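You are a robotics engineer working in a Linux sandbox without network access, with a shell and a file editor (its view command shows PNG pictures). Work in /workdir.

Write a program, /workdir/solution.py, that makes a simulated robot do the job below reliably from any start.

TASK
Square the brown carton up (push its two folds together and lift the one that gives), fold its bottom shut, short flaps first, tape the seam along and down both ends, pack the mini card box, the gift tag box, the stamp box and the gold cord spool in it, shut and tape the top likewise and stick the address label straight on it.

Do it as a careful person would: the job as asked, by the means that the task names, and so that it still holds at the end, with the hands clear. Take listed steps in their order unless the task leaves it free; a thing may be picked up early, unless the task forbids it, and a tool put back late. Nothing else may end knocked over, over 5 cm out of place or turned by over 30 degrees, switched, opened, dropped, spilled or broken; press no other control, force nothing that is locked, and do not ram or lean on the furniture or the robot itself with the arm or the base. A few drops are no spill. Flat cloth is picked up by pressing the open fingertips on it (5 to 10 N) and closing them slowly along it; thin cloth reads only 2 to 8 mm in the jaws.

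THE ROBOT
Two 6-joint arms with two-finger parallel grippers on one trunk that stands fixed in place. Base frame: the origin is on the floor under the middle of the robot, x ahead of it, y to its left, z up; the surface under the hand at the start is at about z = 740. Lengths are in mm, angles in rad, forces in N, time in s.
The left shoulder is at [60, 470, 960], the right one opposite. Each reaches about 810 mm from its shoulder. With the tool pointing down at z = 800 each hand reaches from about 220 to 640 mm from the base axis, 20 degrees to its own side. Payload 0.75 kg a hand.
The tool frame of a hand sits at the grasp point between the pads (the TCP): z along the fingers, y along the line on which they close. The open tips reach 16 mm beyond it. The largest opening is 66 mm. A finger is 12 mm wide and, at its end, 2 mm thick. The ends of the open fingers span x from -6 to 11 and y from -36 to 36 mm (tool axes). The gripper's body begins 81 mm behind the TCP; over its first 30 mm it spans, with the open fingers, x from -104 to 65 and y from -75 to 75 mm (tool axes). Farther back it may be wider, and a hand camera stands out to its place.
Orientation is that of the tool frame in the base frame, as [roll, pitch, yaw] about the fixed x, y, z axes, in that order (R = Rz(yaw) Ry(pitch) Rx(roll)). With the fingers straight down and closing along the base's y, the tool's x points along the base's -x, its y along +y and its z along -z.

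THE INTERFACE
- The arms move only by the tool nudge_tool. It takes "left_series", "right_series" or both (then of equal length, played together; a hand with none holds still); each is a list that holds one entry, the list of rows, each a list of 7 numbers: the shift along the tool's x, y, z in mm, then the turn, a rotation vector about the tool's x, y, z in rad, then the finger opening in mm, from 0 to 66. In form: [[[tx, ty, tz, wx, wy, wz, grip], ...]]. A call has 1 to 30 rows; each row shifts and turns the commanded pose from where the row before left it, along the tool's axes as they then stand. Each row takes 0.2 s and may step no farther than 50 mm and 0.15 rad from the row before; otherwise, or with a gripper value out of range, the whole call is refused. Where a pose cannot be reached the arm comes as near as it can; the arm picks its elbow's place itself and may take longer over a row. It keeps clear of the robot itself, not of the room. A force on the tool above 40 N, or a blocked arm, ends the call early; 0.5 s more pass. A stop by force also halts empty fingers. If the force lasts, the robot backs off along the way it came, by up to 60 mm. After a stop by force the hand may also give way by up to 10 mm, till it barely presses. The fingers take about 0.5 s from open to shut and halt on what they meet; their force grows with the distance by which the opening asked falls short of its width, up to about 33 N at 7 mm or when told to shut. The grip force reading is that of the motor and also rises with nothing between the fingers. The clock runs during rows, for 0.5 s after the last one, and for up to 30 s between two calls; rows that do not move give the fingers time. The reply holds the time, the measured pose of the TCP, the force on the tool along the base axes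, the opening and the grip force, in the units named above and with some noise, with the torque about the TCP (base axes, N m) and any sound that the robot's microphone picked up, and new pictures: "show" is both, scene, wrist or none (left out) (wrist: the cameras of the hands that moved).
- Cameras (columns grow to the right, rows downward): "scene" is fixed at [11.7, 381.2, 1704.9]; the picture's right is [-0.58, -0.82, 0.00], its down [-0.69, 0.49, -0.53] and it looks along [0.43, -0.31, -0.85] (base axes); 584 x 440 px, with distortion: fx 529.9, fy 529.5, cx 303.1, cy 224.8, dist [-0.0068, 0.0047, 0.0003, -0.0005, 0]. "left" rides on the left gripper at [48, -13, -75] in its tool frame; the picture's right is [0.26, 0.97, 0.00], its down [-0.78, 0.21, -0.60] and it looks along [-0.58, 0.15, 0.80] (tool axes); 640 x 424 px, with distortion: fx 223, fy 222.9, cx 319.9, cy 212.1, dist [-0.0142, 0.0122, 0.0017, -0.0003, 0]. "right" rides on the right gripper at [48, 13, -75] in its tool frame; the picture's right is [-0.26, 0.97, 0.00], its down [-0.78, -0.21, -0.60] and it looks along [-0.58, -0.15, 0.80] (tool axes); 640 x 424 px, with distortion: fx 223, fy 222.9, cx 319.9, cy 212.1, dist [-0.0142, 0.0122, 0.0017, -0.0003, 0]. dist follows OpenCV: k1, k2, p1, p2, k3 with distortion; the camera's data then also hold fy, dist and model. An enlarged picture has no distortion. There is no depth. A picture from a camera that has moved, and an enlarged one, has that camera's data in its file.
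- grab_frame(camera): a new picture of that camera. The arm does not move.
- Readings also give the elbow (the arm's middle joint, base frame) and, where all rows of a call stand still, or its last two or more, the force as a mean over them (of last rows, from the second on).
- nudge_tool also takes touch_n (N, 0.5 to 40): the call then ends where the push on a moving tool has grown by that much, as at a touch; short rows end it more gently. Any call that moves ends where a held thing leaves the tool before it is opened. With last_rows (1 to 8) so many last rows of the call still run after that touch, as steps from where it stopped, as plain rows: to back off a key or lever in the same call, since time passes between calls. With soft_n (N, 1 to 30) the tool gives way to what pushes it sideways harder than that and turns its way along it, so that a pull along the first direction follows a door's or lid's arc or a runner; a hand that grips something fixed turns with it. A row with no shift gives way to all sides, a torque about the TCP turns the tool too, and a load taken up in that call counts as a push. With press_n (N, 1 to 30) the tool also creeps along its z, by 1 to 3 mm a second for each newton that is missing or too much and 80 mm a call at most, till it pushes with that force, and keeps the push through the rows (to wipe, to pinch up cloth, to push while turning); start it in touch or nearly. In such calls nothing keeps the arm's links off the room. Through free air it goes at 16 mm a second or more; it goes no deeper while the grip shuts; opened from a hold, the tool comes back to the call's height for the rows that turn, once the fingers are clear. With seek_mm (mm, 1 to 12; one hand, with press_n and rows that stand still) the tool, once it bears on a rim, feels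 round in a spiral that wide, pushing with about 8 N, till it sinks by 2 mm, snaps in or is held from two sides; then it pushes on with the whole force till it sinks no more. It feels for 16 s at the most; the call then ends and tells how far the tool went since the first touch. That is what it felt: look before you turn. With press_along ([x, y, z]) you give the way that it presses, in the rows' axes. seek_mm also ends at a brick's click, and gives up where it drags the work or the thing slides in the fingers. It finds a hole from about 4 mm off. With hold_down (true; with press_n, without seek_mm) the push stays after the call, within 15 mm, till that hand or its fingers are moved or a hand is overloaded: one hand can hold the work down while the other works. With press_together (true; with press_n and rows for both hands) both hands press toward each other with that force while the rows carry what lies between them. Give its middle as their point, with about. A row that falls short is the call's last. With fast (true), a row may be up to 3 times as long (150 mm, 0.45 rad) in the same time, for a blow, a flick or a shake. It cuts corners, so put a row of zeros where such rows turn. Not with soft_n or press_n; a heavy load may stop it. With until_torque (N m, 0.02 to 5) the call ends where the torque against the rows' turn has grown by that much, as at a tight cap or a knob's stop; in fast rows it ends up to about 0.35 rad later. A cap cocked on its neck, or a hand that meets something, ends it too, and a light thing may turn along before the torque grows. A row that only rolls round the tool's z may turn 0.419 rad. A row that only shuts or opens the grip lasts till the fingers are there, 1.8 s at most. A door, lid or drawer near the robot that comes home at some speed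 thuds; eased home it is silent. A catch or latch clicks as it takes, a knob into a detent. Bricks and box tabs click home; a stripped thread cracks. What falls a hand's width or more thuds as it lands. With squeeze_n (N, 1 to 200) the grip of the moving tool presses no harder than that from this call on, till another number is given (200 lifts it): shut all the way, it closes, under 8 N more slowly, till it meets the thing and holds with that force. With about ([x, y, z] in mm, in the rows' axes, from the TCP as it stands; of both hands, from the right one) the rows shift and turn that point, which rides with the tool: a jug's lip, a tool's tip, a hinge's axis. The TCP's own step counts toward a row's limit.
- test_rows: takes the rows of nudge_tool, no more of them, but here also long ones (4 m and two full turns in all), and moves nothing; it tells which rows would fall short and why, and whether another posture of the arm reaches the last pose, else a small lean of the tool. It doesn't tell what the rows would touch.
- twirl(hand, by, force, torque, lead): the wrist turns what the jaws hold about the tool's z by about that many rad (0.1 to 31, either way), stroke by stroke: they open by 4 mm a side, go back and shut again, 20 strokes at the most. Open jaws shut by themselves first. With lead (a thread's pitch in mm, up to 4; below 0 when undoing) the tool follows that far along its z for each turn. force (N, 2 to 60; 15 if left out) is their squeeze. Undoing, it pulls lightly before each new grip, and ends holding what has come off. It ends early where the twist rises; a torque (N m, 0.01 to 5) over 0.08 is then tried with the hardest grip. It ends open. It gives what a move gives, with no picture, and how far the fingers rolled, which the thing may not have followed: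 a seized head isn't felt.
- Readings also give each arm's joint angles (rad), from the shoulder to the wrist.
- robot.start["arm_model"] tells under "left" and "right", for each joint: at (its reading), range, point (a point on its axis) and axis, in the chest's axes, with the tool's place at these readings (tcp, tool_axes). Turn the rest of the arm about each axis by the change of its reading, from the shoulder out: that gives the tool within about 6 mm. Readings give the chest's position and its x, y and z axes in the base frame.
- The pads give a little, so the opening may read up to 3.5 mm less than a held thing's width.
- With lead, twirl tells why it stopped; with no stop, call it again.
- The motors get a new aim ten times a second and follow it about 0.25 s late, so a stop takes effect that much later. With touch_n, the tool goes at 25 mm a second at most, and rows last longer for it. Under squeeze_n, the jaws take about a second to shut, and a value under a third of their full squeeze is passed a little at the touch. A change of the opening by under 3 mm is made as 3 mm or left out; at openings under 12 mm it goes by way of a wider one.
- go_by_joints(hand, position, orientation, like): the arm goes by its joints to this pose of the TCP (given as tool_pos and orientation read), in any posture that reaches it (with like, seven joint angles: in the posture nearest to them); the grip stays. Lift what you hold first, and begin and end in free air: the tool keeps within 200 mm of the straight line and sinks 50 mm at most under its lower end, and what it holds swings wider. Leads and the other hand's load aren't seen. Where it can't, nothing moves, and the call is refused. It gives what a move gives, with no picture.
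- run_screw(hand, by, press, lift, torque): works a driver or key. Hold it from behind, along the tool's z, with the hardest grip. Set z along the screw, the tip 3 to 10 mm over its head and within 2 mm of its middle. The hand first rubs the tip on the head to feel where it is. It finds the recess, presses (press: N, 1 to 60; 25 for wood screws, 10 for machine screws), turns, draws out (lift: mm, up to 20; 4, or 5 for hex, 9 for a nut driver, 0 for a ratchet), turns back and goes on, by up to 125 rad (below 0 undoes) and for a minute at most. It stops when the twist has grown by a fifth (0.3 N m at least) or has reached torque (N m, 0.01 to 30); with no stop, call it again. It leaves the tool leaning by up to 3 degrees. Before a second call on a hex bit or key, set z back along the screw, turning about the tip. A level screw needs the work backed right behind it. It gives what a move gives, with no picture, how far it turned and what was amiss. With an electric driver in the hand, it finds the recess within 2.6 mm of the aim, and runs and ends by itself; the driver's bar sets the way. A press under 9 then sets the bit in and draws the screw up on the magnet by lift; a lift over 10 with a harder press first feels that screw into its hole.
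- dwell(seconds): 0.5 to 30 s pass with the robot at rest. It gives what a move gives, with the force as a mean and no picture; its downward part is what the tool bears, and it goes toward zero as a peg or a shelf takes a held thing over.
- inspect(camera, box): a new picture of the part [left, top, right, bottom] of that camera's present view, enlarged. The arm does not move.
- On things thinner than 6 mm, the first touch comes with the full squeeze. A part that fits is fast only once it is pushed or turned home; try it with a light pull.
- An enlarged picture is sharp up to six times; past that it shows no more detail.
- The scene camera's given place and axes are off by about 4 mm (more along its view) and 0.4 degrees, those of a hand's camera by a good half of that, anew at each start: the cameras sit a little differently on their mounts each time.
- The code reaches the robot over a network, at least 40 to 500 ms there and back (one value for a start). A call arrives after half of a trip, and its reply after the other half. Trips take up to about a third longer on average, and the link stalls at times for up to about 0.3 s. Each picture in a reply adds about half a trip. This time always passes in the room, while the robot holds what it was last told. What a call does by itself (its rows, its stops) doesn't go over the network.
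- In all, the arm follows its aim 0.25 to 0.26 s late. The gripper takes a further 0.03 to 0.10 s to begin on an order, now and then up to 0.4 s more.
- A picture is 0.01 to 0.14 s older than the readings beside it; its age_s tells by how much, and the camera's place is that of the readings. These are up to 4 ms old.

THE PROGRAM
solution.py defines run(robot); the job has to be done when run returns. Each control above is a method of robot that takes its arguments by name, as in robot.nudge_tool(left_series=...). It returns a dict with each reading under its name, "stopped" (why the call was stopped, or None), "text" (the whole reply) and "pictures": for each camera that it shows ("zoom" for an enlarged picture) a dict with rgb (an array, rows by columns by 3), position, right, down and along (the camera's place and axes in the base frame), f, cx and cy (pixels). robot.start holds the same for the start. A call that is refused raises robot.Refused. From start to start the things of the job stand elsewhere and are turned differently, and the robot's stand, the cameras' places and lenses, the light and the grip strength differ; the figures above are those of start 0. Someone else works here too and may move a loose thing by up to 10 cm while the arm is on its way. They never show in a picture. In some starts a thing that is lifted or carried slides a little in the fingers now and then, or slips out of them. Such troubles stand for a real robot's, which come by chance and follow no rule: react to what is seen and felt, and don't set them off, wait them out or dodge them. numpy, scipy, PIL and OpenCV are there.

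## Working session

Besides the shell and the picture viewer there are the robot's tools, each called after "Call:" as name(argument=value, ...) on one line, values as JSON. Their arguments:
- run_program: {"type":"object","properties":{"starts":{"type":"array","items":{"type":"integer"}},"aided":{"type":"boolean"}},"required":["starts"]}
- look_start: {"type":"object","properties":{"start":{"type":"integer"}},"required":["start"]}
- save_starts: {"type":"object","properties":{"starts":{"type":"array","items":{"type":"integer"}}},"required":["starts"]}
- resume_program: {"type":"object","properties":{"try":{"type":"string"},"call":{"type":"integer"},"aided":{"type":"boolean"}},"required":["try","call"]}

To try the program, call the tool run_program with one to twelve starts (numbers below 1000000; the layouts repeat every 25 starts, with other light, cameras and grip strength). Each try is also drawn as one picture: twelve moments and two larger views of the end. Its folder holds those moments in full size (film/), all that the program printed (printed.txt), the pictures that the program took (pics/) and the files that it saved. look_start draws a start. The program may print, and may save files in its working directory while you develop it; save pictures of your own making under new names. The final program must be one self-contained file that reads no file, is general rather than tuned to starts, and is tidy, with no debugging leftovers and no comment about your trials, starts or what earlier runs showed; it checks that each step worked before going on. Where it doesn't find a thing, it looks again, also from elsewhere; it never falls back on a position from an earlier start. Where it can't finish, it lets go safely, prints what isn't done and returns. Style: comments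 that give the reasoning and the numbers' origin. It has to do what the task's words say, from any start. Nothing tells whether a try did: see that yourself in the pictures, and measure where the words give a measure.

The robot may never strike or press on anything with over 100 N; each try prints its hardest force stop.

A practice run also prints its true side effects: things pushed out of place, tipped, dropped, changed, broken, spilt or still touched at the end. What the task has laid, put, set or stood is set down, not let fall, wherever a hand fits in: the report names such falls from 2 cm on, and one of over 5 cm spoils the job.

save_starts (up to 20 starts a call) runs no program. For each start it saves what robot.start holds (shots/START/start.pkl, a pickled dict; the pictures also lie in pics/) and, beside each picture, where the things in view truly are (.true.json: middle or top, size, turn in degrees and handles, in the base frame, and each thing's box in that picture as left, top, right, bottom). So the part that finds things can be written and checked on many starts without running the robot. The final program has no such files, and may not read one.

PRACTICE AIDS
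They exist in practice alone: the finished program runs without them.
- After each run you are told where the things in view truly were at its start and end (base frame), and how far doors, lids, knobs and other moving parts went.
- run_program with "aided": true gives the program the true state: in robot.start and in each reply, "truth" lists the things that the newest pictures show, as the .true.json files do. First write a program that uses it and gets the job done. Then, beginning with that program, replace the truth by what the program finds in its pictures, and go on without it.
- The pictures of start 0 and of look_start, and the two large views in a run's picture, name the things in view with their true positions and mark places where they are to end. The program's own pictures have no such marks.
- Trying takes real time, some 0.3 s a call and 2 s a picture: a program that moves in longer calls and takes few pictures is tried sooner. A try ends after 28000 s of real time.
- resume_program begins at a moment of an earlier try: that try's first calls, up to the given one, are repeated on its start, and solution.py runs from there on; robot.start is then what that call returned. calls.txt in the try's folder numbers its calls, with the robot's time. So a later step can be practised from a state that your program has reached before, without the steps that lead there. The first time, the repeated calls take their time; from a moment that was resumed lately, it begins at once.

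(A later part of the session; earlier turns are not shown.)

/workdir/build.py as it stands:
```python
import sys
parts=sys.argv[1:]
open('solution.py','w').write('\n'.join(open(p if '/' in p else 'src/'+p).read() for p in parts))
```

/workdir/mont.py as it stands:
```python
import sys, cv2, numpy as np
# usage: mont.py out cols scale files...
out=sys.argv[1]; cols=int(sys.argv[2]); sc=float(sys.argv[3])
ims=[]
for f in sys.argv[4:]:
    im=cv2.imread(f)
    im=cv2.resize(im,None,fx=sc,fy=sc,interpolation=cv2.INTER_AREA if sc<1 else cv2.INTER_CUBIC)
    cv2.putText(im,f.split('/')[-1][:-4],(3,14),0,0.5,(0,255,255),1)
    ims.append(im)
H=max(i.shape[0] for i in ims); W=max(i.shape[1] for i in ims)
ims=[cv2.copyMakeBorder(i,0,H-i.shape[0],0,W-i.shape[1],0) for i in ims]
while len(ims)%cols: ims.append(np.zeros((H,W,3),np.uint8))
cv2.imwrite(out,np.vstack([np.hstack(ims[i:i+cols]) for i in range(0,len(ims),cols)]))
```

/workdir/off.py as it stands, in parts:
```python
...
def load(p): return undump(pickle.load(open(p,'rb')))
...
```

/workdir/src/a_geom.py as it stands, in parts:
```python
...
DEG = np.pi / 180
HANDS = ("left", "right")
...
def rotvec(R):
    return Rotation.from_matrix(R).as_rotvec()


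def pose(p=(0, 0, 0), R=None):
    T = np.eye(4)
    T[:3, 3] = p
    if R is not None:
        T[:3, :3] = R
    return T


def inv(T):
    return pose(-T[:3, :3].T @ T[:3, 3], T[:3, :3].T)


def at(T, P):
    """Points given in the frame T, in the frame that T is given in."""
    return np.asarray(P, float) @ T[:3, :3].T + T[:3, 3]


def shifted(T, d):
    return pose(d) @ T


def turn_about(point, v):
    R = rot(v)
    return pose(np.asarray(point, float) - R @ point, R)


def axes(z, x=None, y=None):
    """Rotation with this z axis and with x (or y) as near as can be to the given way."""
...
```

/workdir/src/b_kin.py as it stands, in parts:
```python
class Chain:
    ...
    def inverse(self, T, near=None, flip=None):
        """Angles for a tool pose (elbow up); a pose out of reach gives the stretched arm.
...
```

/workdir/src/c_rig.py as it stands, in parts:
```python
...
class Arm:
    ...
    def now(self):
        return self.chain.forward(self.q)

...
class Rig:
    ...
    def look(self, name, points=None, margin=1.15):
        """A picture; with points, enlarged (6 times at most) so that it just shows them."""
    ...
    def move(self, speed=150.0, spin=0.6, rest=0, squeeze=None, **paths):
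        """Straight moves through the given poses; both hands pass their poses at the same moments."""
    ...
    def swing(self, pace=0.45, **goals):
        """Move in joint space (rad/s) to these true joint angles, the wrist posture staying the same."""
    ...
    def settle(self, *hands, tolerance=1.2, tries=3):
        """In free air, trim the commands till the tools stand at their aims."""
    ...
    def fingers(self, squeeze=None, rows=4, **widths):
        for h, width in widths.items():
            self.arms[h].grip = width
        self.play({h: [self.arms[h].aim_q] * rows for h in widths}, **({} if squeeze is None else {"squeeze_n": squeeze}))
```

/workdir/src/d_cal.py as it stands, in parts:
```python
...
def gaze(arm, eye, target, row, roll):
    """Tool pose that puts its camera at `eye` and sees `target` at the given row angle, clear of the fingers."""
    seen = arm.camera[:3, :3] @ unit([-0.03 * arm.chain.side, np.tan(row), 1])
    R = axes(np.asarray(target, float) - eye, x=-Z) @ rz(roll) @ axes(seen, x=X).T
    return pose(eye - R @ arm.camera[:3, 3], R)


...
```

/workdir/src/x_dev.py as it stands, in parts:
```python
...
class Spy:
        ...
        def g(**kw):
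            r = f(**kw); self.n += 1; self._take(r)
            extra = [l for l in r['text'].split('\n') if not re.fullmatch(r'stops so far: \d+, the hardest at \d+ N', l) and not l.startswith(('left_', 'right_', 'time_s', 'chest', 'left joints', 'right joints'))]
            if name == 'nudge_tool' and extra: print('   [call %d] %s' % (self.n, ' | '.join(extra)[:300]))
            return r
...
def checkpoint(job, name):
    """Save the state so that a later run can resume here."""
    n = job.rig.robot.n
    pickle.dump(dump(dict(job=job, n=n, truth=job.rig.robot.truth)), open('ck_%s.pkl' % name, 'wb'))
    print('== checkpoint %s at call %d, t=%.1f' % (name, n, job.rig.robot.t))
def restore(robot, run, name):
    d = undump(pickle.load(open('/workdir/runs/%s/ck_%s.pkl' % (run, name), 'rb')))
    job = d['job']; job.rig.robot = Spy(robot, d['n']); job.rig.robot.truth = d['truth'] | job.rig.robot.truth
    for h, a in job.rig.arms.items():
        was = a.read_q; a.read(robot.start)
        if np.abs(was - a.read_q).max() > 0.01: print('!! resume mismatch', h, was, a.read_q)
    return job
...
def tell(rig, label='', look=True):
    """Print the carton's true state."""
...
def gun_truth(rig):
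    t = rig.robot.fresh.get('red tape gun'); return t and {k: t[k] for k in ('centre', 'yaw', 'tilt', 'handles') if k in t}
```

View /workdir/v/a.png

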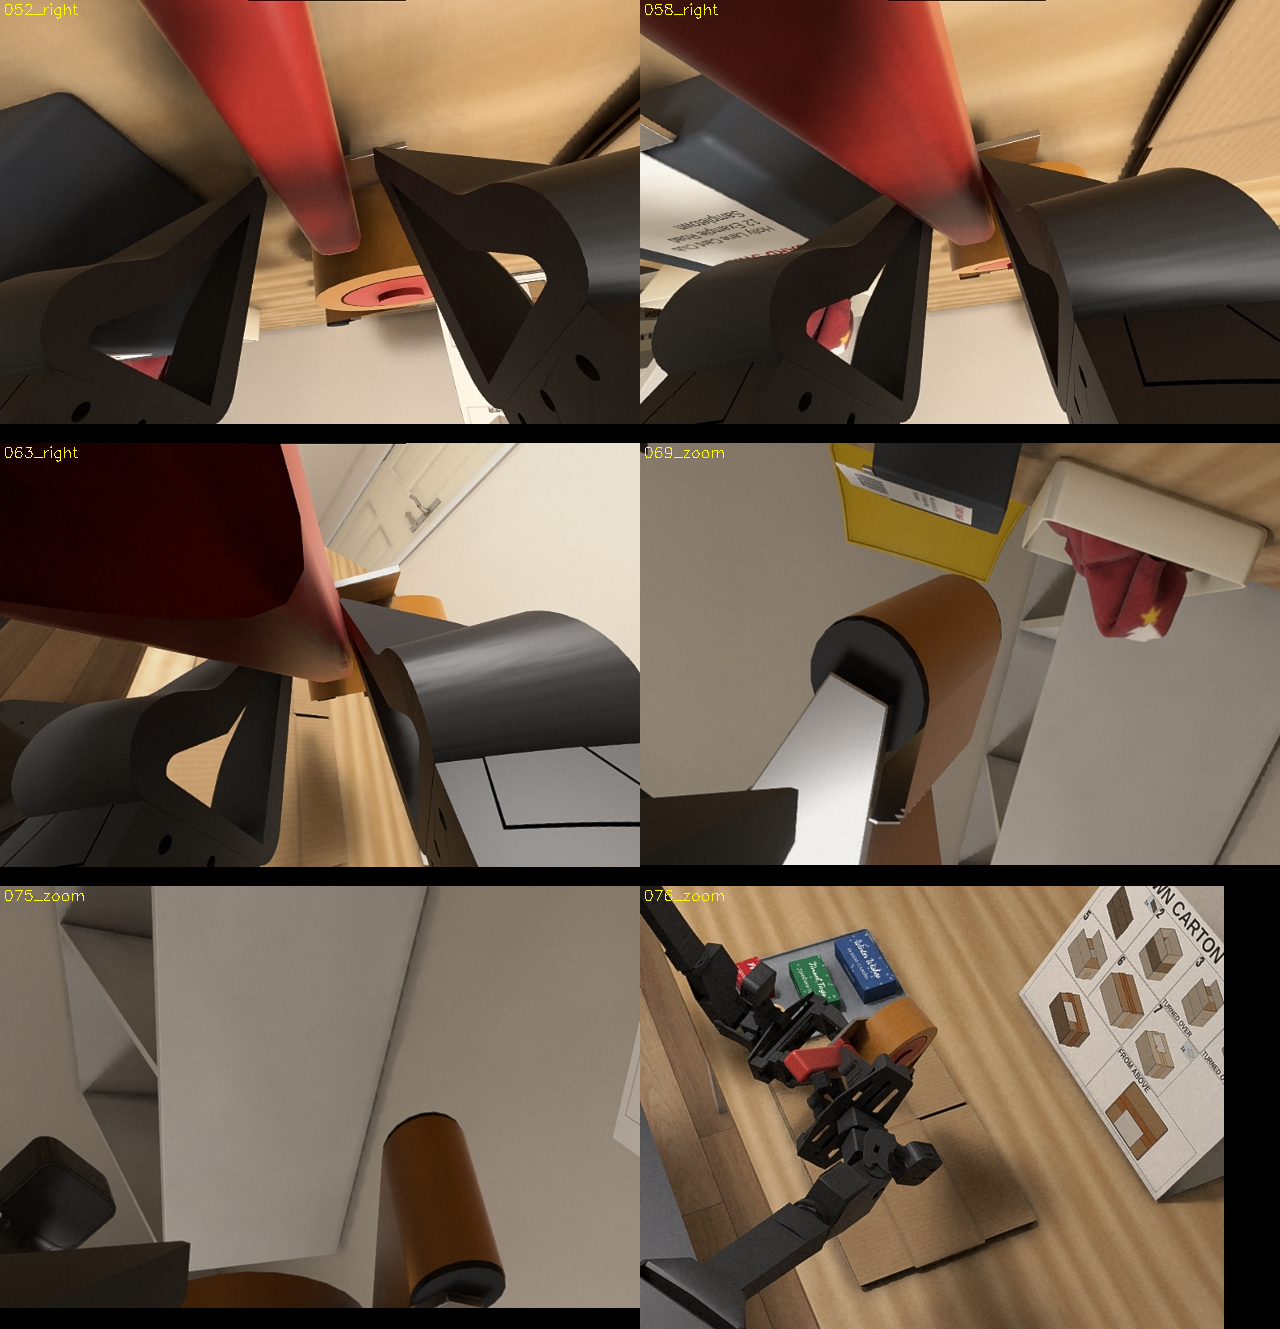

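```bash
cd /workdir
cat > src/x_main.py <<'EOF'
class Job: pass
def tip(p,z,x=None,y=None):
    R=axes(z,x=x,y=y); return pose(np.array(p,float)-16*R[:,2],R)
def gunpose(p,eps,t=-X):
    a=np.cross(Z,t); return pose(p,axes(a,x=-(np.cos(eps*DEG)*t+np.sin(eps*DEG)*Z)))
def gtell(job,label):
    rig=job.rig; tell(rig,label); g=gun_truth(rig)
    G=rig.right.now@inv(job.H)
    if g:
        c,h=at(inv(G),g['centre']),at(inv(G),g['handles'][0]); d=c-h
        print('      gun centre err',c-[-142,48.5,-1],'swivel %.1f pry %.1f'%(np.arctan2(d[2],d[0])/DEG,np.arctan2(d[1],d[0])/DEG-10.25),'tilt',g['tilt'],'exp %.0f'%(np.arccos(G[2,2])/DEG))
def run(robot):
    job=restore(robot,'008_start10','cal'); rig=job.rig
    def go(**k): rig.swing(**{h:rig.arms[h].chain.inverse(T,rig.arms[h].aim_q) for h,T in k.items()}); rig.settle(*k)
    G=pose([523+142,-345-48.5,770])
    tilt=30*DEG
    H=tip([-168,31,-25],[np.sin(tilt),0,-np.cos(tilt)],x=-X)   # tool in gun frame
    job.H=H
    rig.right.grip=44
    go(right=G@H@pose([0,0,-80]))
    rig.move(right=G@H@pose([0,0,-25])); rig.settle('right')
    rig.move(right=G@H,speed=60); rig.settle('right'); gtell(job,'at')
    rig.fingers(right=0,squeeze=200); gtell(job,'shut')
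    nose=at(G,[5,-8,-30]); w=rotvec(gunpose([0,0,0],45)[:3,:3]@G[:3,:3].T)
    rig.right.load=(0.25,at(inv(H),[-120,50,0]))
    rig.move(right=[turn_about(nose,w*s)@G@H for s in np.linspace(0.05,0.35,7)],speed=80,spin=0.4,rest=2); gtell(job,'tip35')
    rig.move(right=[turn_about(nose,w*s)@G@H for s in np.linspace(0.4,0.65,6)],speed=80,spin=0.4,rest=2); gtell(job,'tip65')
    rig.right.load=(0.45,at(inv(H),[-120,50,0]))
    rig.move(right=shifted(turn_about(nose,w)@G@H,[-20,20,100]),speed=80,spin=0.4,rest=2); gtell(job,'lifted')
    rig.left.grip=0
    rig.move(right=gunpose([590,-110,830],45)@H,left=tip([480,40,800],[0.3,-0.7,-1],x=-X),rest=2); rig.settle(*HANDS); gtell(job,'over')
    rig.move(left=tip([480,40,740],[0.3,-0.7,-1],x=-X),right=gunpose([590,-110,780],45)@H,speed=50,rest=2); gtell(job,'low')
    checkpoint(job,'low')
    near=lambda r=70:[(rig.right.now@inv(H))[:3,3]+d for d in (-r,r)]
    rig.look('scene',near())
    rig.move(right=gunpose([590,-110,755],45)@H,speed=30,rest=2); gtell(job,'press')
    rig.look('scene',near())
    for x in (570,530,450):
        rig.move(right=gunpose([x,-110,755],45)@H,speed=40,rest=2); gtell(job,'x%d'%x)
    rig.look('scene',near(150)); rig.look('left')
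    checkpoint(job,'laid')
    rig.move(right=gunpose([420,-110,810],45)@H,speed=40,rest=2); gtell(job,'off')
    rig.look('scene',near(150)); rig.look('left')
EOF
python3 build.py a_geom.py b_kin.py c_rig.py d_cal.py x_dev.py x_main.py
```

```text
(no output)
```

Call:
resume_program(try="008_start10", call=31, aided=true)

```text
start 10: the program ran to its end; ended at 90 s after 41 calls; force stops 0; side effects: swap gun is still touched; swap left is still touched; picture: runs/020_start10/film.png
truly, at the start (base frame, mm): brown carton middle [498.0, 40.0, 742.0], turned -90.0 degrees; mini card box middle [588.0, 295.0, 761.0], turned -88.0 degrees; brown carton inside top [453.0, 40.0, 823.0], turned -90.0 degrees; gift tag box middle [498.0, 290.0, 758.0], turned -93.0 degrees; stamp box middle [410.0, 338.0, 759.0], turned -86.0 degrees; gold cord spool middle [410.0, 243.0, 761.0], turned 90.0 degrees; address label middle [447.0, -495.0, 815.0], turned -90.0 degrees; goods tray middle [498.0, 295.0, 745.0], turned -90.0 degrees; brown carton back bottom flap middle [407.0, -120.0, 751.0], turned to 0.0 degrees (shut 90.0, open 0.0); brown carton right bottom flap middle [411.0, -150.0, 745.0], turned to -0.0 degrees (shut 90.0, open 0.0); brown carton front bottom flap middle [407.0, 40.0, 742.0], turned to 0.0 degrees (shut 90.0, open 0.0); brown carton left bottom flap middle [411.0, 70.0, 748.0], turned to 0.0 degrees (shut 90.0, open 0.0); brown carton back wall middle [498.0, -120.0, 751.0], turned to 178.0 degrees (shut 90.0, open 0.0); brown carton right wall middle [498.0, -150.0, 745.0], turned to 2.0 degrees (shut 90.0, open 0.0); brown carton left wall middle [498.0, 70.0, 748.0], turned to 2.0 degrees (shut 90.0, open 0.0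); brown carton back top flap middle [589.0, -120.0, 751.0], turned to 0.0 degrees (shut 90.0, open 0.0)
truly, at the end (base frame, mm): brown carton middle [501.0, 37.0, 742.0], turned -90.0 degrees; mini card box middle [588.0, 295.0, 761.0], turned -88.0 degrees; brown carton inside top [457.0, 37.0, 823.0], turned -90.0 degrees; gift tag box middle [498.0, 290.0, 758.0], turned -93.0 degrees; stamp box middle [410.0, 338.0, 759.0], turned -86.0 degrees; gold cord spool middle [410.0, 243.0, 761.0], turned 90.0 degrees; address label middle [447.0, -495.0, 815.0], turned -90.0 degrees; brown carton left wall middle [501.0, 67.0, 748.0], turned to 2.0 degrees (shut 90.0, open 0.0); red tape gun middle [353.0, -103.0, 946.0], turned 3.0 degrees; brown carton left bottom flap middle [414.0, 67.0, 748.0], turned to 0.0 degrees (shut 90.0, open 0.0); brown carton front bottom flap middle [410.0, 37.0, 742.0], turned to 0.0 degrees (shut 90.0, open 0.0); brown carton left top flap middle [589.0, 67.0, 748.0], turned to 0.0 degrees (shut 90.0, open 0.0); brown carton front top flap middle [593.0, 36.0, 742.0], turned to 0.0 degrees (shut 90.0, open 0.0); brown carton back wall middle [501.0, -123.0, 751.0], turned to 178.0 degrees (shut 90.0, open 0.0); brown carton back bottom flap middle [409.0, -123.0, 751.0], turned to 0.0 degrees (shut 90.0, open 0.0); brown carton right wall middle [501.0, -153.0, 745.0], turned to 2.0 degrees (shut 90.0, open 0.0)
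truly, parts that move: brown carton back bottom flap turns from 90 (shut) to 0 (open) degrees: 0 at the start, 0 to 0 on the way, 0 at the end; brown carton right bottom flap turns from 90 (shut) to 0 (open) degrees: -0 at the start, -0 to -0 on the way, -0 at the end; brown carton front bottom flap turns from 90 (shut) to 0 (open) degrees: 0 at the start, 0 to 0 on the way, 0 at the end; brown carton left bottom flap turns from 90 (shut) to 0 (open) degrees: 0 at the start, 0 to 0 on the way, 0 at the end; brown carton back wall turns from 90 (shut) to 0 (open) degrees: 178 at the start, 178 to 178 on the way, 178 at the end; brown carton right wall turns from 90 (shut) to 0 (open) degrees: 2 at the start, 2 to 2 on the way, 2 at the end; brown carton left wall turns from 90 (shut) to 0 (open) degrees: 2 at the start, 2 to 2 on the way, 2 at the end; brown carton back top flap turns from 90 (shut) to 0 (open) degrees: 0 at the start, 0 to 0 on the way, 0 at the end
[-0. -0.  1.] F[-4.  1. -4.] w66 |r d[2. 1. 1.] F[-8. -2.  3.] w22
      gun centre err [-1.94 -1.33 -0.57] swivel 0.0 pry 0.4 tilt 0 exp 0
tip35 [45] C [498.0, 40.0, 742.0] yaw -90.0 tilt 0 in [453.0, 40.0, 823.0] rw=2 |l d[-0. -0.  1.] F[-4.  1. -4.] w66 |r d[-0.  4.  2.] F[ -1.   0. -10.] w22
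      gun centre err [-0.5  -2.52 -0.23] swivel -1.0 pry -0.1 tilt 33 exp 33
tip65 [47] C [498.0, 40.0, 742.0] yaw -90.0 tilt 0 in [453.0, 40.0, 823.0] rw=2 |l d[-0. -0.  1.] F[-3.  1. -3.] w66 |r d[0. 3. 5.] F[-10.   2.  -2.] w22
      gun centre err [-1.8  -3.   -2.07] swivel -1.5 pry 0.3 tilt 61 exp 61
lifted [49] C [498.0, 40.0, 742.0] yaw -90.0 tilt 0 in [453.0, 40.0, 823.0] rw=2 |l d[-0. -0.  1.] F[-5.  0. -4.] w66 |r d[1. 1. 4.] F[  0.  -0. -11.] w22
      gun centre err [-2.68 -4.38 -2.73] swivel -1.5 pry 0.6 tilt 93 exp 92
over [54] C [498.0, 40.0, 742.0] yaw -90.0 tilt 0 in [453.0, 40.0, 823.0] lw=2 rw=2 |l d[-1. -2.  1.] F[-7.  7.  3.] w0 |r d[-0.  0. -1.] F[ 1.  1. -0.] w22
      gun centre err [ 0.96 -2.1  -2.9 ] swivel -1.2 pry 0.9 tilt 91 exp 90
low [56] C [501.0, 37.0, 742.0] yaw -90.0 tilt 0 lw=2 rw=2 |l d[ 3. -4.  9.] F[-7.  7.  9.] w0 |r d[-1.  2.  2.] F[1. 1. 0.] w22
      gun centre err [ 1.5  -2.56 -3.23] swivel -2.1 pry 0.8 tilt 91 exp 90
== checkpoint low at call 56, t=77.6
press [59] C [501.0, 37.0, 742.0] yaw -90.0 tilt 0 in [457.0, 37.0, 823.0] lw=2 rw=2 |l d[ 4. -4. 10.] F[-7.  5.  9.] w0 |r d[-1.  2. 11.] F[-2. -2.  3.] w22
      gun centre err [ 1.7  -2.55 -3.44] swivel -1.6 pry 0.4 tilt 92 exp 91
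x570 [62] C [501.0, 37.0, 742.0] yaw -90.0 tilt 0 in [457.0, 37.0, 823.0] lw=2 rw=2 |l d[ 3. -5. 10.] F[-6.  7. 10.] w0 |r d[ 2.  2. 11.] F[10.  3. -6.] w22
      gun centre err [ 1.62 -2.74 -2.17] swivel -1.1 pry 0.2 tilt 92 exp 91
x530 [64] C [501.0, 37.0, 742.0] yaw -90.0 tilt 0 in [457.0, 37.0, 823.0] lw=2 |l d[ 3. -5. 10.] F[-6.  6.  9.] w0 |r d[ 2.  2. 11.] F[ 8.  4. -5.] w22
      gun centre err [ 1.31 -2.28 -3.12] swivel -1.0 pry 0.7 tilt 92 exp 91
x450 [66] C [501.0, 37.0, 742.0] yaw -90.0 tilt 0 in [457.0, 37.0, 823.0] lw=2 |l d[ 3. -5. 10.] F[-7.  6. 10.] w0 |r d[ 2.  4. 11.] F[ 7.  4. -6.] w22
      gun centre err [ 2.94 -2.95 -4.42] swivel -1.9 pry 0.8 tilt 92 exp 91
== checkpoint laid at call 68, t=86.8
off [70] C [501.0, 37.0, 742.0] yaw -90.0 tilt 0 in [457.0, 37.0, 823.0] lw=2 rw=2 |l d[ 3. -5. 10.] F[-5.  6. 10.] w0 |r d[1. 1. 5.] F[ 7.  6. -9.] w22
      gun centre err [ 1.56 -3.8  -4.93] swivel -1.4 pry 0.9 tilt 92 exp 91
```

```bash
cd /workdir && python3 mont.py v/a.png 2 1 $(ls runs/020_start10/pics/*zoom.png|tail -4) $(ls runs/020_start10/pics/*left.png|tail -2)
```

```text
(no output)
```

View /workdir/v/a.png

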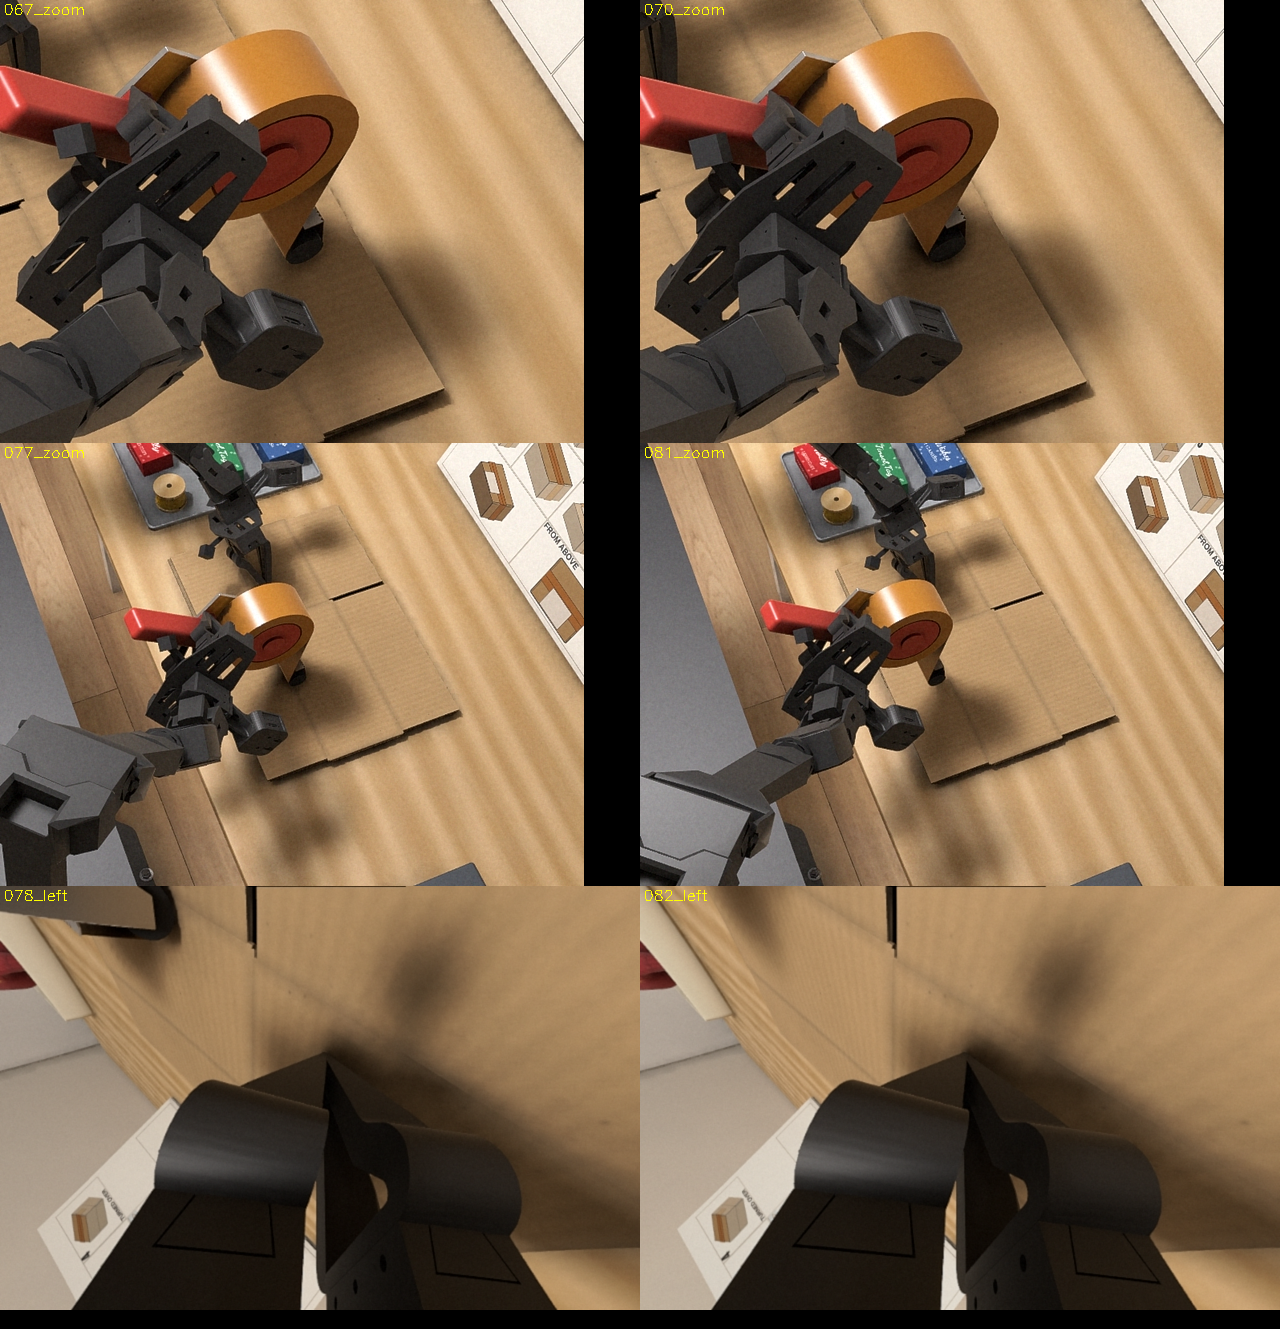

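```bash
cd /workdir
cat > src/x_exp.py <<'EOF'
class Job: pass
def tip(p,z,x=None,y=None):
    R=axes(z,x=x,y=y); return pose(np.array(p,float)-16*R[:,2],R)
def gunpose(p,eps,t=-X):
    a=np.cross(Z,t); return pose(p,axes(a,x=-(np.cos(eps*DEG)*t+np.sin(eps*DEG)*Z)))
def gtell(job,label):
    rig=job.rig; tell(rig,label); g=gun_truth(rig)
    G=rig.right.now@inv(job.H)
    if g:
        c,h=at(inv(G),g['centre']),at(inv(G),g['handles'][0]); d=c-h
        print('      gun err',np.round(c-[-142,48.5,-1]),'swivel %.1f pry %.1f'%(np.arctan2(d[2],d[0])/DEG,np.arctan2(d[1],d[0])/DEG-10.25),'roller',np.round(G[:3,3]))
def go(rig,**k): rig.swing(**{h:rig.arms[h].chain.inverse(T,rig.arms[h].aim_q) for h,T in k.items()}); rig.settle(*k)
EOF
cat > src/x_main.py <<'EOF'
def run(robot):
    job=restore(robot,'020_start10','low'); rig=job.rig; H=job.H
    rig.left.grip=66
    rig.move(left=shifted(rig.left.aim,[0,60,100]),right=gunpose([470,-110,900],45)@H)
    for eps,eye in ((45,[560,10,900]),(10,[520,20,840]),(100,[400,20,860])):
        tgt=np.array([470,-110,900.])
        go(rig,left=gaze(rig.left,np.array(eye,float),tgt,-35*DEG,0))
        rig.move(right=gunpose(tgt,eps)@H,rest=3)
        tgt=(rig.right.now@inv(H))[:3,3]
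        rig.look('left',[tgt-32,tgt+32]); rig.look('scene',[tgt-20,tgt+20])
EOF
cat > b.sh <<'EOF'
python3 build.py a_geom.py b_kin.py c_rig.py d_cal.py x_dev.py x_exp.py x_main.py
EOF
sh b.sh
```

```text
(no output)
```

Call:
resume_program(try="020_start10", call=56)

```text
start 10: the program ran to its end; ended at 107 s after 22 calls; force stops 0; side effects: swap gun is still touched; picture: runs/021_start10/film.png
truly, at the start (base frame, mm): brown carton middle [498.0, 40.0, 742.0], turned -90.0 degrees; mini card box middle [588.0, 295.0, 761.0], turned -88.0 degrees; brown carton inside top [453.0, 40.0, 823.0], turned -90.0 degrees; gift tag box middle [498.0, 290.0, 758.0], turned -93.0 degrees; stamp box middle [410.0, 338.0, 759.0], turned -86.0 degrees; gold cord spool middle [410.0, 243.0, 761.0], turned 90.0 degrees; address label middle [447.0, -495.0, 815.0], turned -90.0 degrees; goods tray middle [498.0, 295.0, 745.0], turned -90.0 degrees; brown carton back bottom flap middle [407.0, -120.0, 751.0], turned to 0.0 degrees (shut 90.0, open 0.0); brown carton right bottom flap middle [411.0, -150.0, 745.0], turned to -0.0 degrees (shut 90.0, open 0.0); brown carton front bottom flap middle [407.0, 40.0, 742.0], turned to 0.0 degrees (shut 90.0, open 0.0); brown carton left bottom flap middle [411.0, 70.0, 748.0], turned to 0.0 degrees (shut 90.0, open 0.0); brown carton back wall middle [498.0, -120.0, 751.0], turned to 178.0 degrees (shut 90.0, open 0.0); brown carton right wall middle [498.0, -150.0, 745.0], turned to 2.0 degrees (shut 90.0, open 0.0); brown carton left wall middle [498.0, 70.0, 748.0], turned to 2.0 degrees (shut 90.0, open 0.0); brown carton back top flap middle [589.0, -120.0, 751.0], turned to 0.0 degrees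 (shut 90.0, open 0.0)
truly, at the end (base frame, mm): brown carton middle [498.0, 76.0, 742.0], turned -92.0 degrees; mini card box middle [588.0, 295.0, 761.0], turned -88.0 degrees; brown carton inside top [453.0, 77.0, 823.0], turned -92.0 degrees; gift tag box middle [498.0, 290.0, 758.0], turned -93.0 degrees; stamp box middle [410.0, 338.0, 759.0], turned -86.0 degrees; gold cord spool middle [410.0, 243.0, 761.0], turned 90.0 degrees; address label middle [447.0, -495.0, 815.0], turned -90.0 degrees; red tape gun middle [538.0, -109.0, 1030.0], turned 159.0 degrees; brown carton back wall middle [493.0, -84.0, 751.0], turned to 178.0 degrees (shut 90.0, open 0.0); brown carton right wall middle [492.0, -114.0, 745.0], turned to 2.0 degrees (shut 90.0, open 0.0); brown carton back bottom flap middle [402.0, -81.0, 751.0], turned to 0.0 degrees (shut 90.0, open 0.0); brown carton back top flap middle [584.0, -87.0, 751.0], turned to 0.0 degrees (shut 90.0, open 0.0); brown carton right top flap middle [580.0, -117.0, 745.0], turned to -0.0 degrees (shut 90.0, open 0.0); brown carton front bottom flap middle [407.0, 79.0, 742.0], turned to 0.0 degrees (shut 90.0, open 0.0); brown carton left wall middle [499.0, 106.0, 748.0], turned to 2.0 degrees (shut 90.0, open 0.0); brown carton front top flap middle [589.0, 73.0, 742.0], turned to 0.0 degrees (shut 90.0, open 0.0)
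truly, parts that move: brown carton back bottom flap turns from 90 (shut) to 0 (open) degrees: 0 at the start, 0 to 0 on the way, 0 at the end; brown carton right bottom flap turns from 90 (shut) to 0 (open) degrees: -0 at the start, -0 to -0 on the way, -0 at the end; brown carton front bottom flap turns from 90 (shut) to 0 (open) degrees: 0 at the start, 0 to 0 on the way, 0 at the end; brown carton left bottom flap turns from 90 (shut) to 0 (open) degrees: 0 at the start, 0 to 0 on the way, 0 at the end; brown carton back wall turns from 90 (shut) to 0 (open) degrees: 178 at the start, 178 to 178 on the way, 178 at the end; brown carton right wall turns from 90 (shut) to 0 (open) degrees: 2 at the start, 2 to 2 on the way, 2 at the end; brown carton left wall turns from 90 (shut) to 0 (open) degrees: 2 at the start, 2 to 2 on the way, 2 at the end; brown carton back top flap turns from 90 (shut) to 0 (open) degrees: 0 at the start, 0 to 0 on the way, 0 at the end
   [call 58] left hand out of reach, approached as far as the arm can: row 19 (row 19: joint 2 at its end (1 is at the shoulder); short by 7.0 mm and 0.122 rad)
   [call 74] left hand out of reach, approached as far as the arm can: row 2 (row 2: joint 4, 6 at its end (1 is at the shoulder); short by 12.0 mm and 0.035 rad)
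```

```bash
cd /workdir && python3 mont.py v/a.png 2 1 $(ls runs/021_start10/pics/*zoom.png|tail -6)
```

```text
(no output)
```

View /workdir/v/a.png

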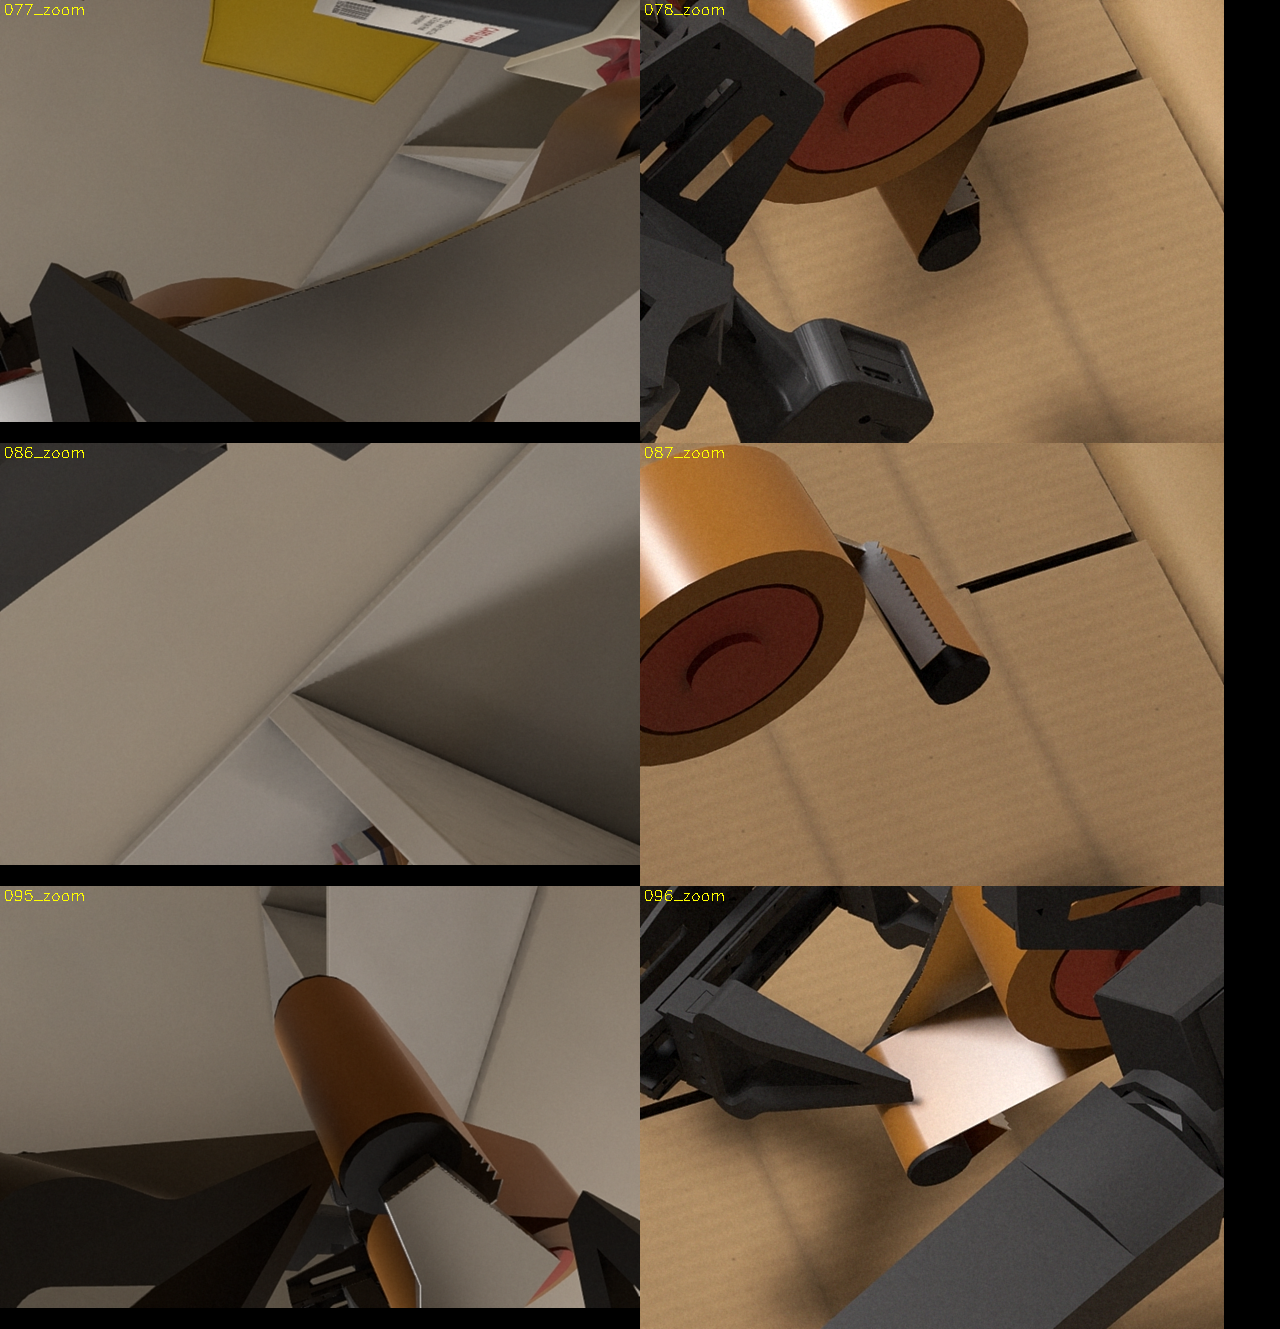

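```bash
cd /workdir
cat > src/x_main.py <<'EOF'
def run(robot):
    job=restore(robot,'020_start10','low'); rig=job.rig; H=job.H
    near=lambda r=70:[(rig.right.now@inv(H))[:3,3]+d for d in (-r,r)]
    x=600
    rig.move(right=gunpose([x,-110,775],45)@H,speed=30,rest=2)
    for z in (745,735,720):
        rig.move(right=gunpose([x,-110,z],45)@H,speed=30,rest=2); gtell(job,'press%d'%z)
        x-=50
        rig.move(right=gunpose([x,-110,z],45)@H,speed=40,rest=2); gtell(job,'x%d'%x)
        rig.look('scene',near(100))
    checkpoint(job,'laid')
    rig.move(right=gunpose([420,-110,810],45)@H,speed=40,rest=2); gtell(job,'off')
    rig.look('scene',near(150))
EOF
sh b.sh
```

```text
(no output)
```

Call:
resume_program(try="020_start10", call=56, aided=true)

```text
start 10: the program ran to its end; ended at 96 s after 19 calls; force stops 0; side effects: swap gun is still touched; swap left is still touched; picture: runs/022_start10/film.png
truly, at the start (base frame, mm): brown carton middle [498.0, 40.0, 742.0], turned -90.0 degrees; mini card box middle [588.0, 295.0, 761.0], turned -88.0 degrees; brown carton inside top [453.0, 40.0, 823.0], turned -90.0 degrees; gift tag box middle [498.0, 290.0, 758.0], turned -93.0 degrees; stamp box middle [410.0, 338.0, 759.0], turned -86.0 degrees; gold cord spool middle [410.0, 243.0, 761.0], turned 90.0 degrees; address label middle [447.0, -495.0, 815.0], turned -90.0 degrees; goods tray middle [498.0, 295.0, 745.0], turned -90.0 degrees; brown carton back bottom flap middle [407.0, -120.0, 751.0], turned to 0.0 degrees (shut 90.0, open 0.0); brown carton right bottom flap middle [411.0, -150.0, 745.0], turned to -0.0 degrees (shut 90.0, open 0.0); brown carton front bottom flap middle [407.0, 40.0, 742.0], turned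 to 0.0 degrees (shut 90.0, open 0.0); brown carton left bottom flap middle [411.0, 70.0, 748.0], turned to 0.0 degrees (shut 90.0, open 0.0); brown carton back wall middle [498.0, -120.0, 751.0], turned to 178.0 degrees (shut 90.0, open 0.0); brown carton right wall middle [498.0, -150.0, 745.0], turned to 2.0 degrees (shut 90.0, open 0.0); brown carton left wall middle [498.0, 70.0, 748.0], turned to 2.0 degrees (shut 90.0, open 0.0); brown carton back top flap middle [589.0, -120.0, 751.0], turned to 0.0 degrees (shut 90.0, open 0.0)
truly, at the end (base frame, mm): brown carton middle [501.0, 37.0, 742.0], turned -90.0 degrees; mini card box middle [588.0, 295.0, 761.0], turned -88.0 degrees; brown carton inside top [457.0, 37.0, 823.0], turned -90.0 degrees; gift tag box middle [498.0, 290.0, 758.0], turned -93.0 degrees; stamp box middle [410.0, 338.0, 759.0], turned -86.0 degrees; gold cord spool middle [410.0, 243.0, 761.0], turned 90.0 degrees; address label middle [447.0, -495.0, 815.0], turned -90.0 degrees; brown carton left wall middle [501.0, 67.0, 748.0], turned to 2.0 degrees (shut 90.0, open 0.0); brown carton left bottom flap middle [414.0, 67.0, 748.0], turned to 0.0 degrees (shut 90.0, open 0.0); brown carton front bottom flap middle [410.0, 37.0, 742.0], turned to 0.0 degrees (shut 90.0, open 0.0); red tape gun middle [356.0, -102.0, 944.0], turned 4.0 degrees; brown carton left top flap middle [589.0, 67.0, 748.0], turned to 0.0 degrees (shut 90.0, open 0.0); brown carton front top flap middle [593.0, 36.0, 742.0], turned to 0.0 degrees (shut 90.0, open 0.0); brown carton back wall middle [501.0, -123.0, 751.0], turned to 178.0 degrees (shut 90.0, open 0.0); brown carton back bottom flap middle [409.0, -123.0, 751.0], turned to 0.0 degrees (shut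 90.0, open 0.0); brown carton right wall middle [501.0, -154.0, 745.0], turned to 2.0 degrees (shut 90.0, open 0.0)
truly, parts that move: brown carton back bottom flap turns from 90 (shut) to 0 (open) degrees: 0 at the start, 0 to 0 on the way, 0 at the end; brown carton right bottom flap turns from 90 (shut) to 0 (open) degrees: -0 at the start, -0 to -0 on the way, -0 at the end; brown carton front bottom flap turns from 90 (shut) to 0 (open) degrees: 0 at the start, 0 to 0 on the way, 0 at the end; brown carton left bottom flap turns from 90 (shut) to 0 (open) degrees: 0 at the start, 0 to 0 on the way, 0 at the end; brown carton back wall turns from 90 (shut) to 0 (open) degrees: 178 at the start, 178 to 178 on the way, 178 at the end; brown carton right wall turns from 90 (shut) to 0 (open) degrees: 2 at the start, 2 to 2 on the way, 2 at the end; brown carton left wall turns from 90 (shut) to 0 (open) degrees: 2 at the start, 2 to 2 on the way, 2 at the end; brown carton back top flap turns from 90 (shut) to 0 (open) degrees: 0 at the start, 0 to 0.5 on the way, 0.5 at the end
press745 [59] C [501.0, 37.0, 742.0] yaw -90.0 tilt 0 in [457.0, 37.0, 823.0] lw=2 rw=2 |l d[ 3. -5. 10.] F[-6.  6.  9.] w0 |r d[ 0.  3. 18.] F[-5. -2.  6.] w22
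      gun err [ 4. -1. -4.] swivel -4.3 pry 2.7 roller [ 606. -102.  767.]
x550 [61] C [501.0, 37.0, 742.0] yaw -90.0 tilt 0 in [457.0, 37.0, 823.0] lw=2 rw=2 |l d[ 3. -5. 10.] F[-7.  7. 10.] w0 |r d[ 5.  2. 18.] F[ 8.  4. -1.] w22
      gun err [ 5. -1. -5.] swivel -4.3 pry 2.4 roller [ 561. -103.  767.]
press735 [64] C [501.0, 37.0, 742.0] yaw -90.0 tilt 0 in [457.0, 37.0, 823.0] lw=2 |l d[ 4. -5. 10.] F[-6.  6. 10.] w0 |r d[-0.  7. 21.] F[-0. -1.  7.] w22
      gun err [ 3.  1. -4.] swivel -2.3 pry 4.5 roller [558. -96. 762.]
x500 [66] C [501.0, 37.0, 742.0] yaw -90.0 tilt 0 in [457.0, 37.0, 823.0] lw=2 |l d[ 4. -5. 10.] F[-6.  8. 10.] w0 |r d[ 4.  5. 20.] F[ 7.  3. -1.] w22
      gun err [ 3.  0. -4.] swivel -1.0 pry 5.4 roller [512. -99. 760.]
press720 [69] C [501.0, 37.0, 742.0] yaw -90.0 tilt 0 in [457.0, 37.0, 823.0] lw=2 |l d[ 4. -5. 10.] F[-6.  5.  9.] w0 |r d[ 2.  8. 21.] F[-5. -5.  8.] w24
      gun err [ 1.  6. -4.] swivel -1.1 pry 10.2 roller [511. -94. 748.]
x450 [71] C [501.0, 37.0, 742.0] yaw -90.0 tilt 0 in [457.0, 37.0, 823.0] lw=2 |l d[ 4. -5. 10.] F[-6.  6.  9.] w0 |r d[ 7.  6. 22.] F[ 6.  3. -2.] w24
      gun err [ 1.  5. -4.] swivel -0.9 pry 10.3 roller [466. -96. 749.]
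== checkpoint laid at call 72, t=92.0
off [74] C [501.0, 37.0, 742.0] yaw -90.0 tilt 0 in [457.0, 37.0, 823.0] lw=2 rw=2 |l d[ 4. -5. 10.] F[-5.  6.  9.] w0 |r d[0. 2. 6.] F[  6.   5. -11.] w22
      gun err [ 6. -4. -4.] swivel -2.3 pry 0.7 roller [ 422. -105.  817.]
```

```bash
cd /workdir && python3 mont.py v/a.png 2 0.8 $(ls runs/022_start10/pics/*zoom.png|tail -4)
```

```text
(no output)
```

View /workdir/v/a.png

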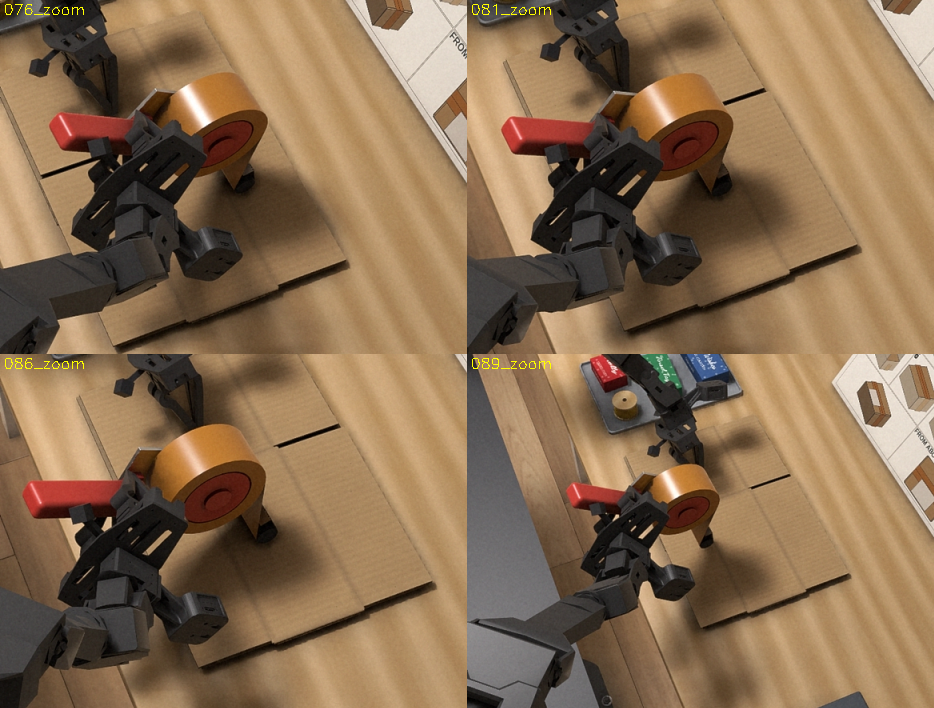

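```bash
cd /workdir
cat > t1.py <<'EOF'
from off import *
job=load('runs/008_start10/ck_cal.pkl')['job']; rig=job.rig
print(rig.left.chain.limit.T/DEG, rig.left.chain.crook/DEG, rig.left.q/DEG, rig.right.q/DEG, job.__dict__.keys())
seen={}
for s in range(25):
    for c in ('scene','left','right'):
        for t in json.load(open('shots/%d/pics/000_%s.true.json'%(s,c)))['things']:
            if not t['name'].startswith('brown'): seen.setdefault(t['name'],[]).append((s,t))
for n,l in seen.items(): print(n,len({s for s,_ in l}),{k:v for k,v in l[0][1].items() if k not in('box','name')})
EOF
python3 t1.py | cut -c1-260
```

```text
[[-175. -104.    2. -175. -105. -175.]
 [ 175.   70.  178.  175.  126.  175.]] 11.21542627506922 [ -4.17 -16.8  109.47  -0.17  87.26  -4.03] [  4.22 -16.79 109.53   0.03  87.08   4.38] dict_keys(['rig', 'leaflet'])
mini card box 25 {'centre': [572.0, 436.0, 761.0], 'size': [120.0, 56.0, 34.0], 'yaw': -72.0, 'tilt': 0, 'foot_top_z': [744.0, 778.0]}
gift tag box 25 {'centre': [487.0, 406.0, 758.0], 'size': [104.0, 54.0, 28.0], 'yaw': -77.0, 'tilt': 0, 'foot_top_z': [744.0, 772.0]}
stamp box 25 {'centre': [389.0, 427.0, 759.0], 'size': [70.0, 48.0, 30.0], 'yaw': -70.0, 'tilt': 0, 'foot_top_z': [744.0, 774.0]}
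gold cord spool 25 {'centre': [416.0, 336.0, 761.0], 'size': [46.0, 46.0, 34.0], 'yaw': 106.0, 'tilt': 0, 'foot_top_z': [744.0, 778.0]}
address label 25 {'centre': [396.0, -424.0, 815.0], 'size': [76.0, 114.0, 0.0], 'yaw': -85.0, 'tilt': 0, 'foot_top_z': [814.0, 816.0]}
goods tray 24 {'centre': [486.0, 411.0, 745.0], 'size': [190.0, 270.0, 10.0], 'yaw': -74.0, 'tilt': 0, 'foot_top_z': [740.0, 750.0]}
red tape gun 6 {'centre': [451.0, -383.0, 769.0], 'size': [307.0, 125.0, 58.0], 'yaw': 4.0, 'tilt': 0, 'foot_top_z': [740.0, 798.0], 'handles': [[359.0, -406.0, 769.0]]}
label feeder 3 {'centre': [468.0, -420.0, 777.0], 'size': [120.0, 118.0, 75.0], 'yaw': -101.0, 'tilt': 0, 'foot_top_z': [740.0, 815.0]}
red t-shirt 3 {'centre': [688.0, -568.0, 779.0], 'corners': [[585.0, -626.0, 746.0], [731.0, -662.0, 747.0], [757.0, -529.0, 804.0], [605.0, -468.0, 747.0]], 'top_z': 865.0, 'own_corners': [[674.0, -535.0, 746.0], [660.0, -558.0, 746.0], [705.0, -644.0, 745.0]
shirt basket 3 {'centre': [683.0, -568.0, 765.0], 'size': [236.0, 226.0, 50.0], 'yaw': -90.0, 'tilt': 0, 'foot_top_z': [740.0, 790.0]}
```

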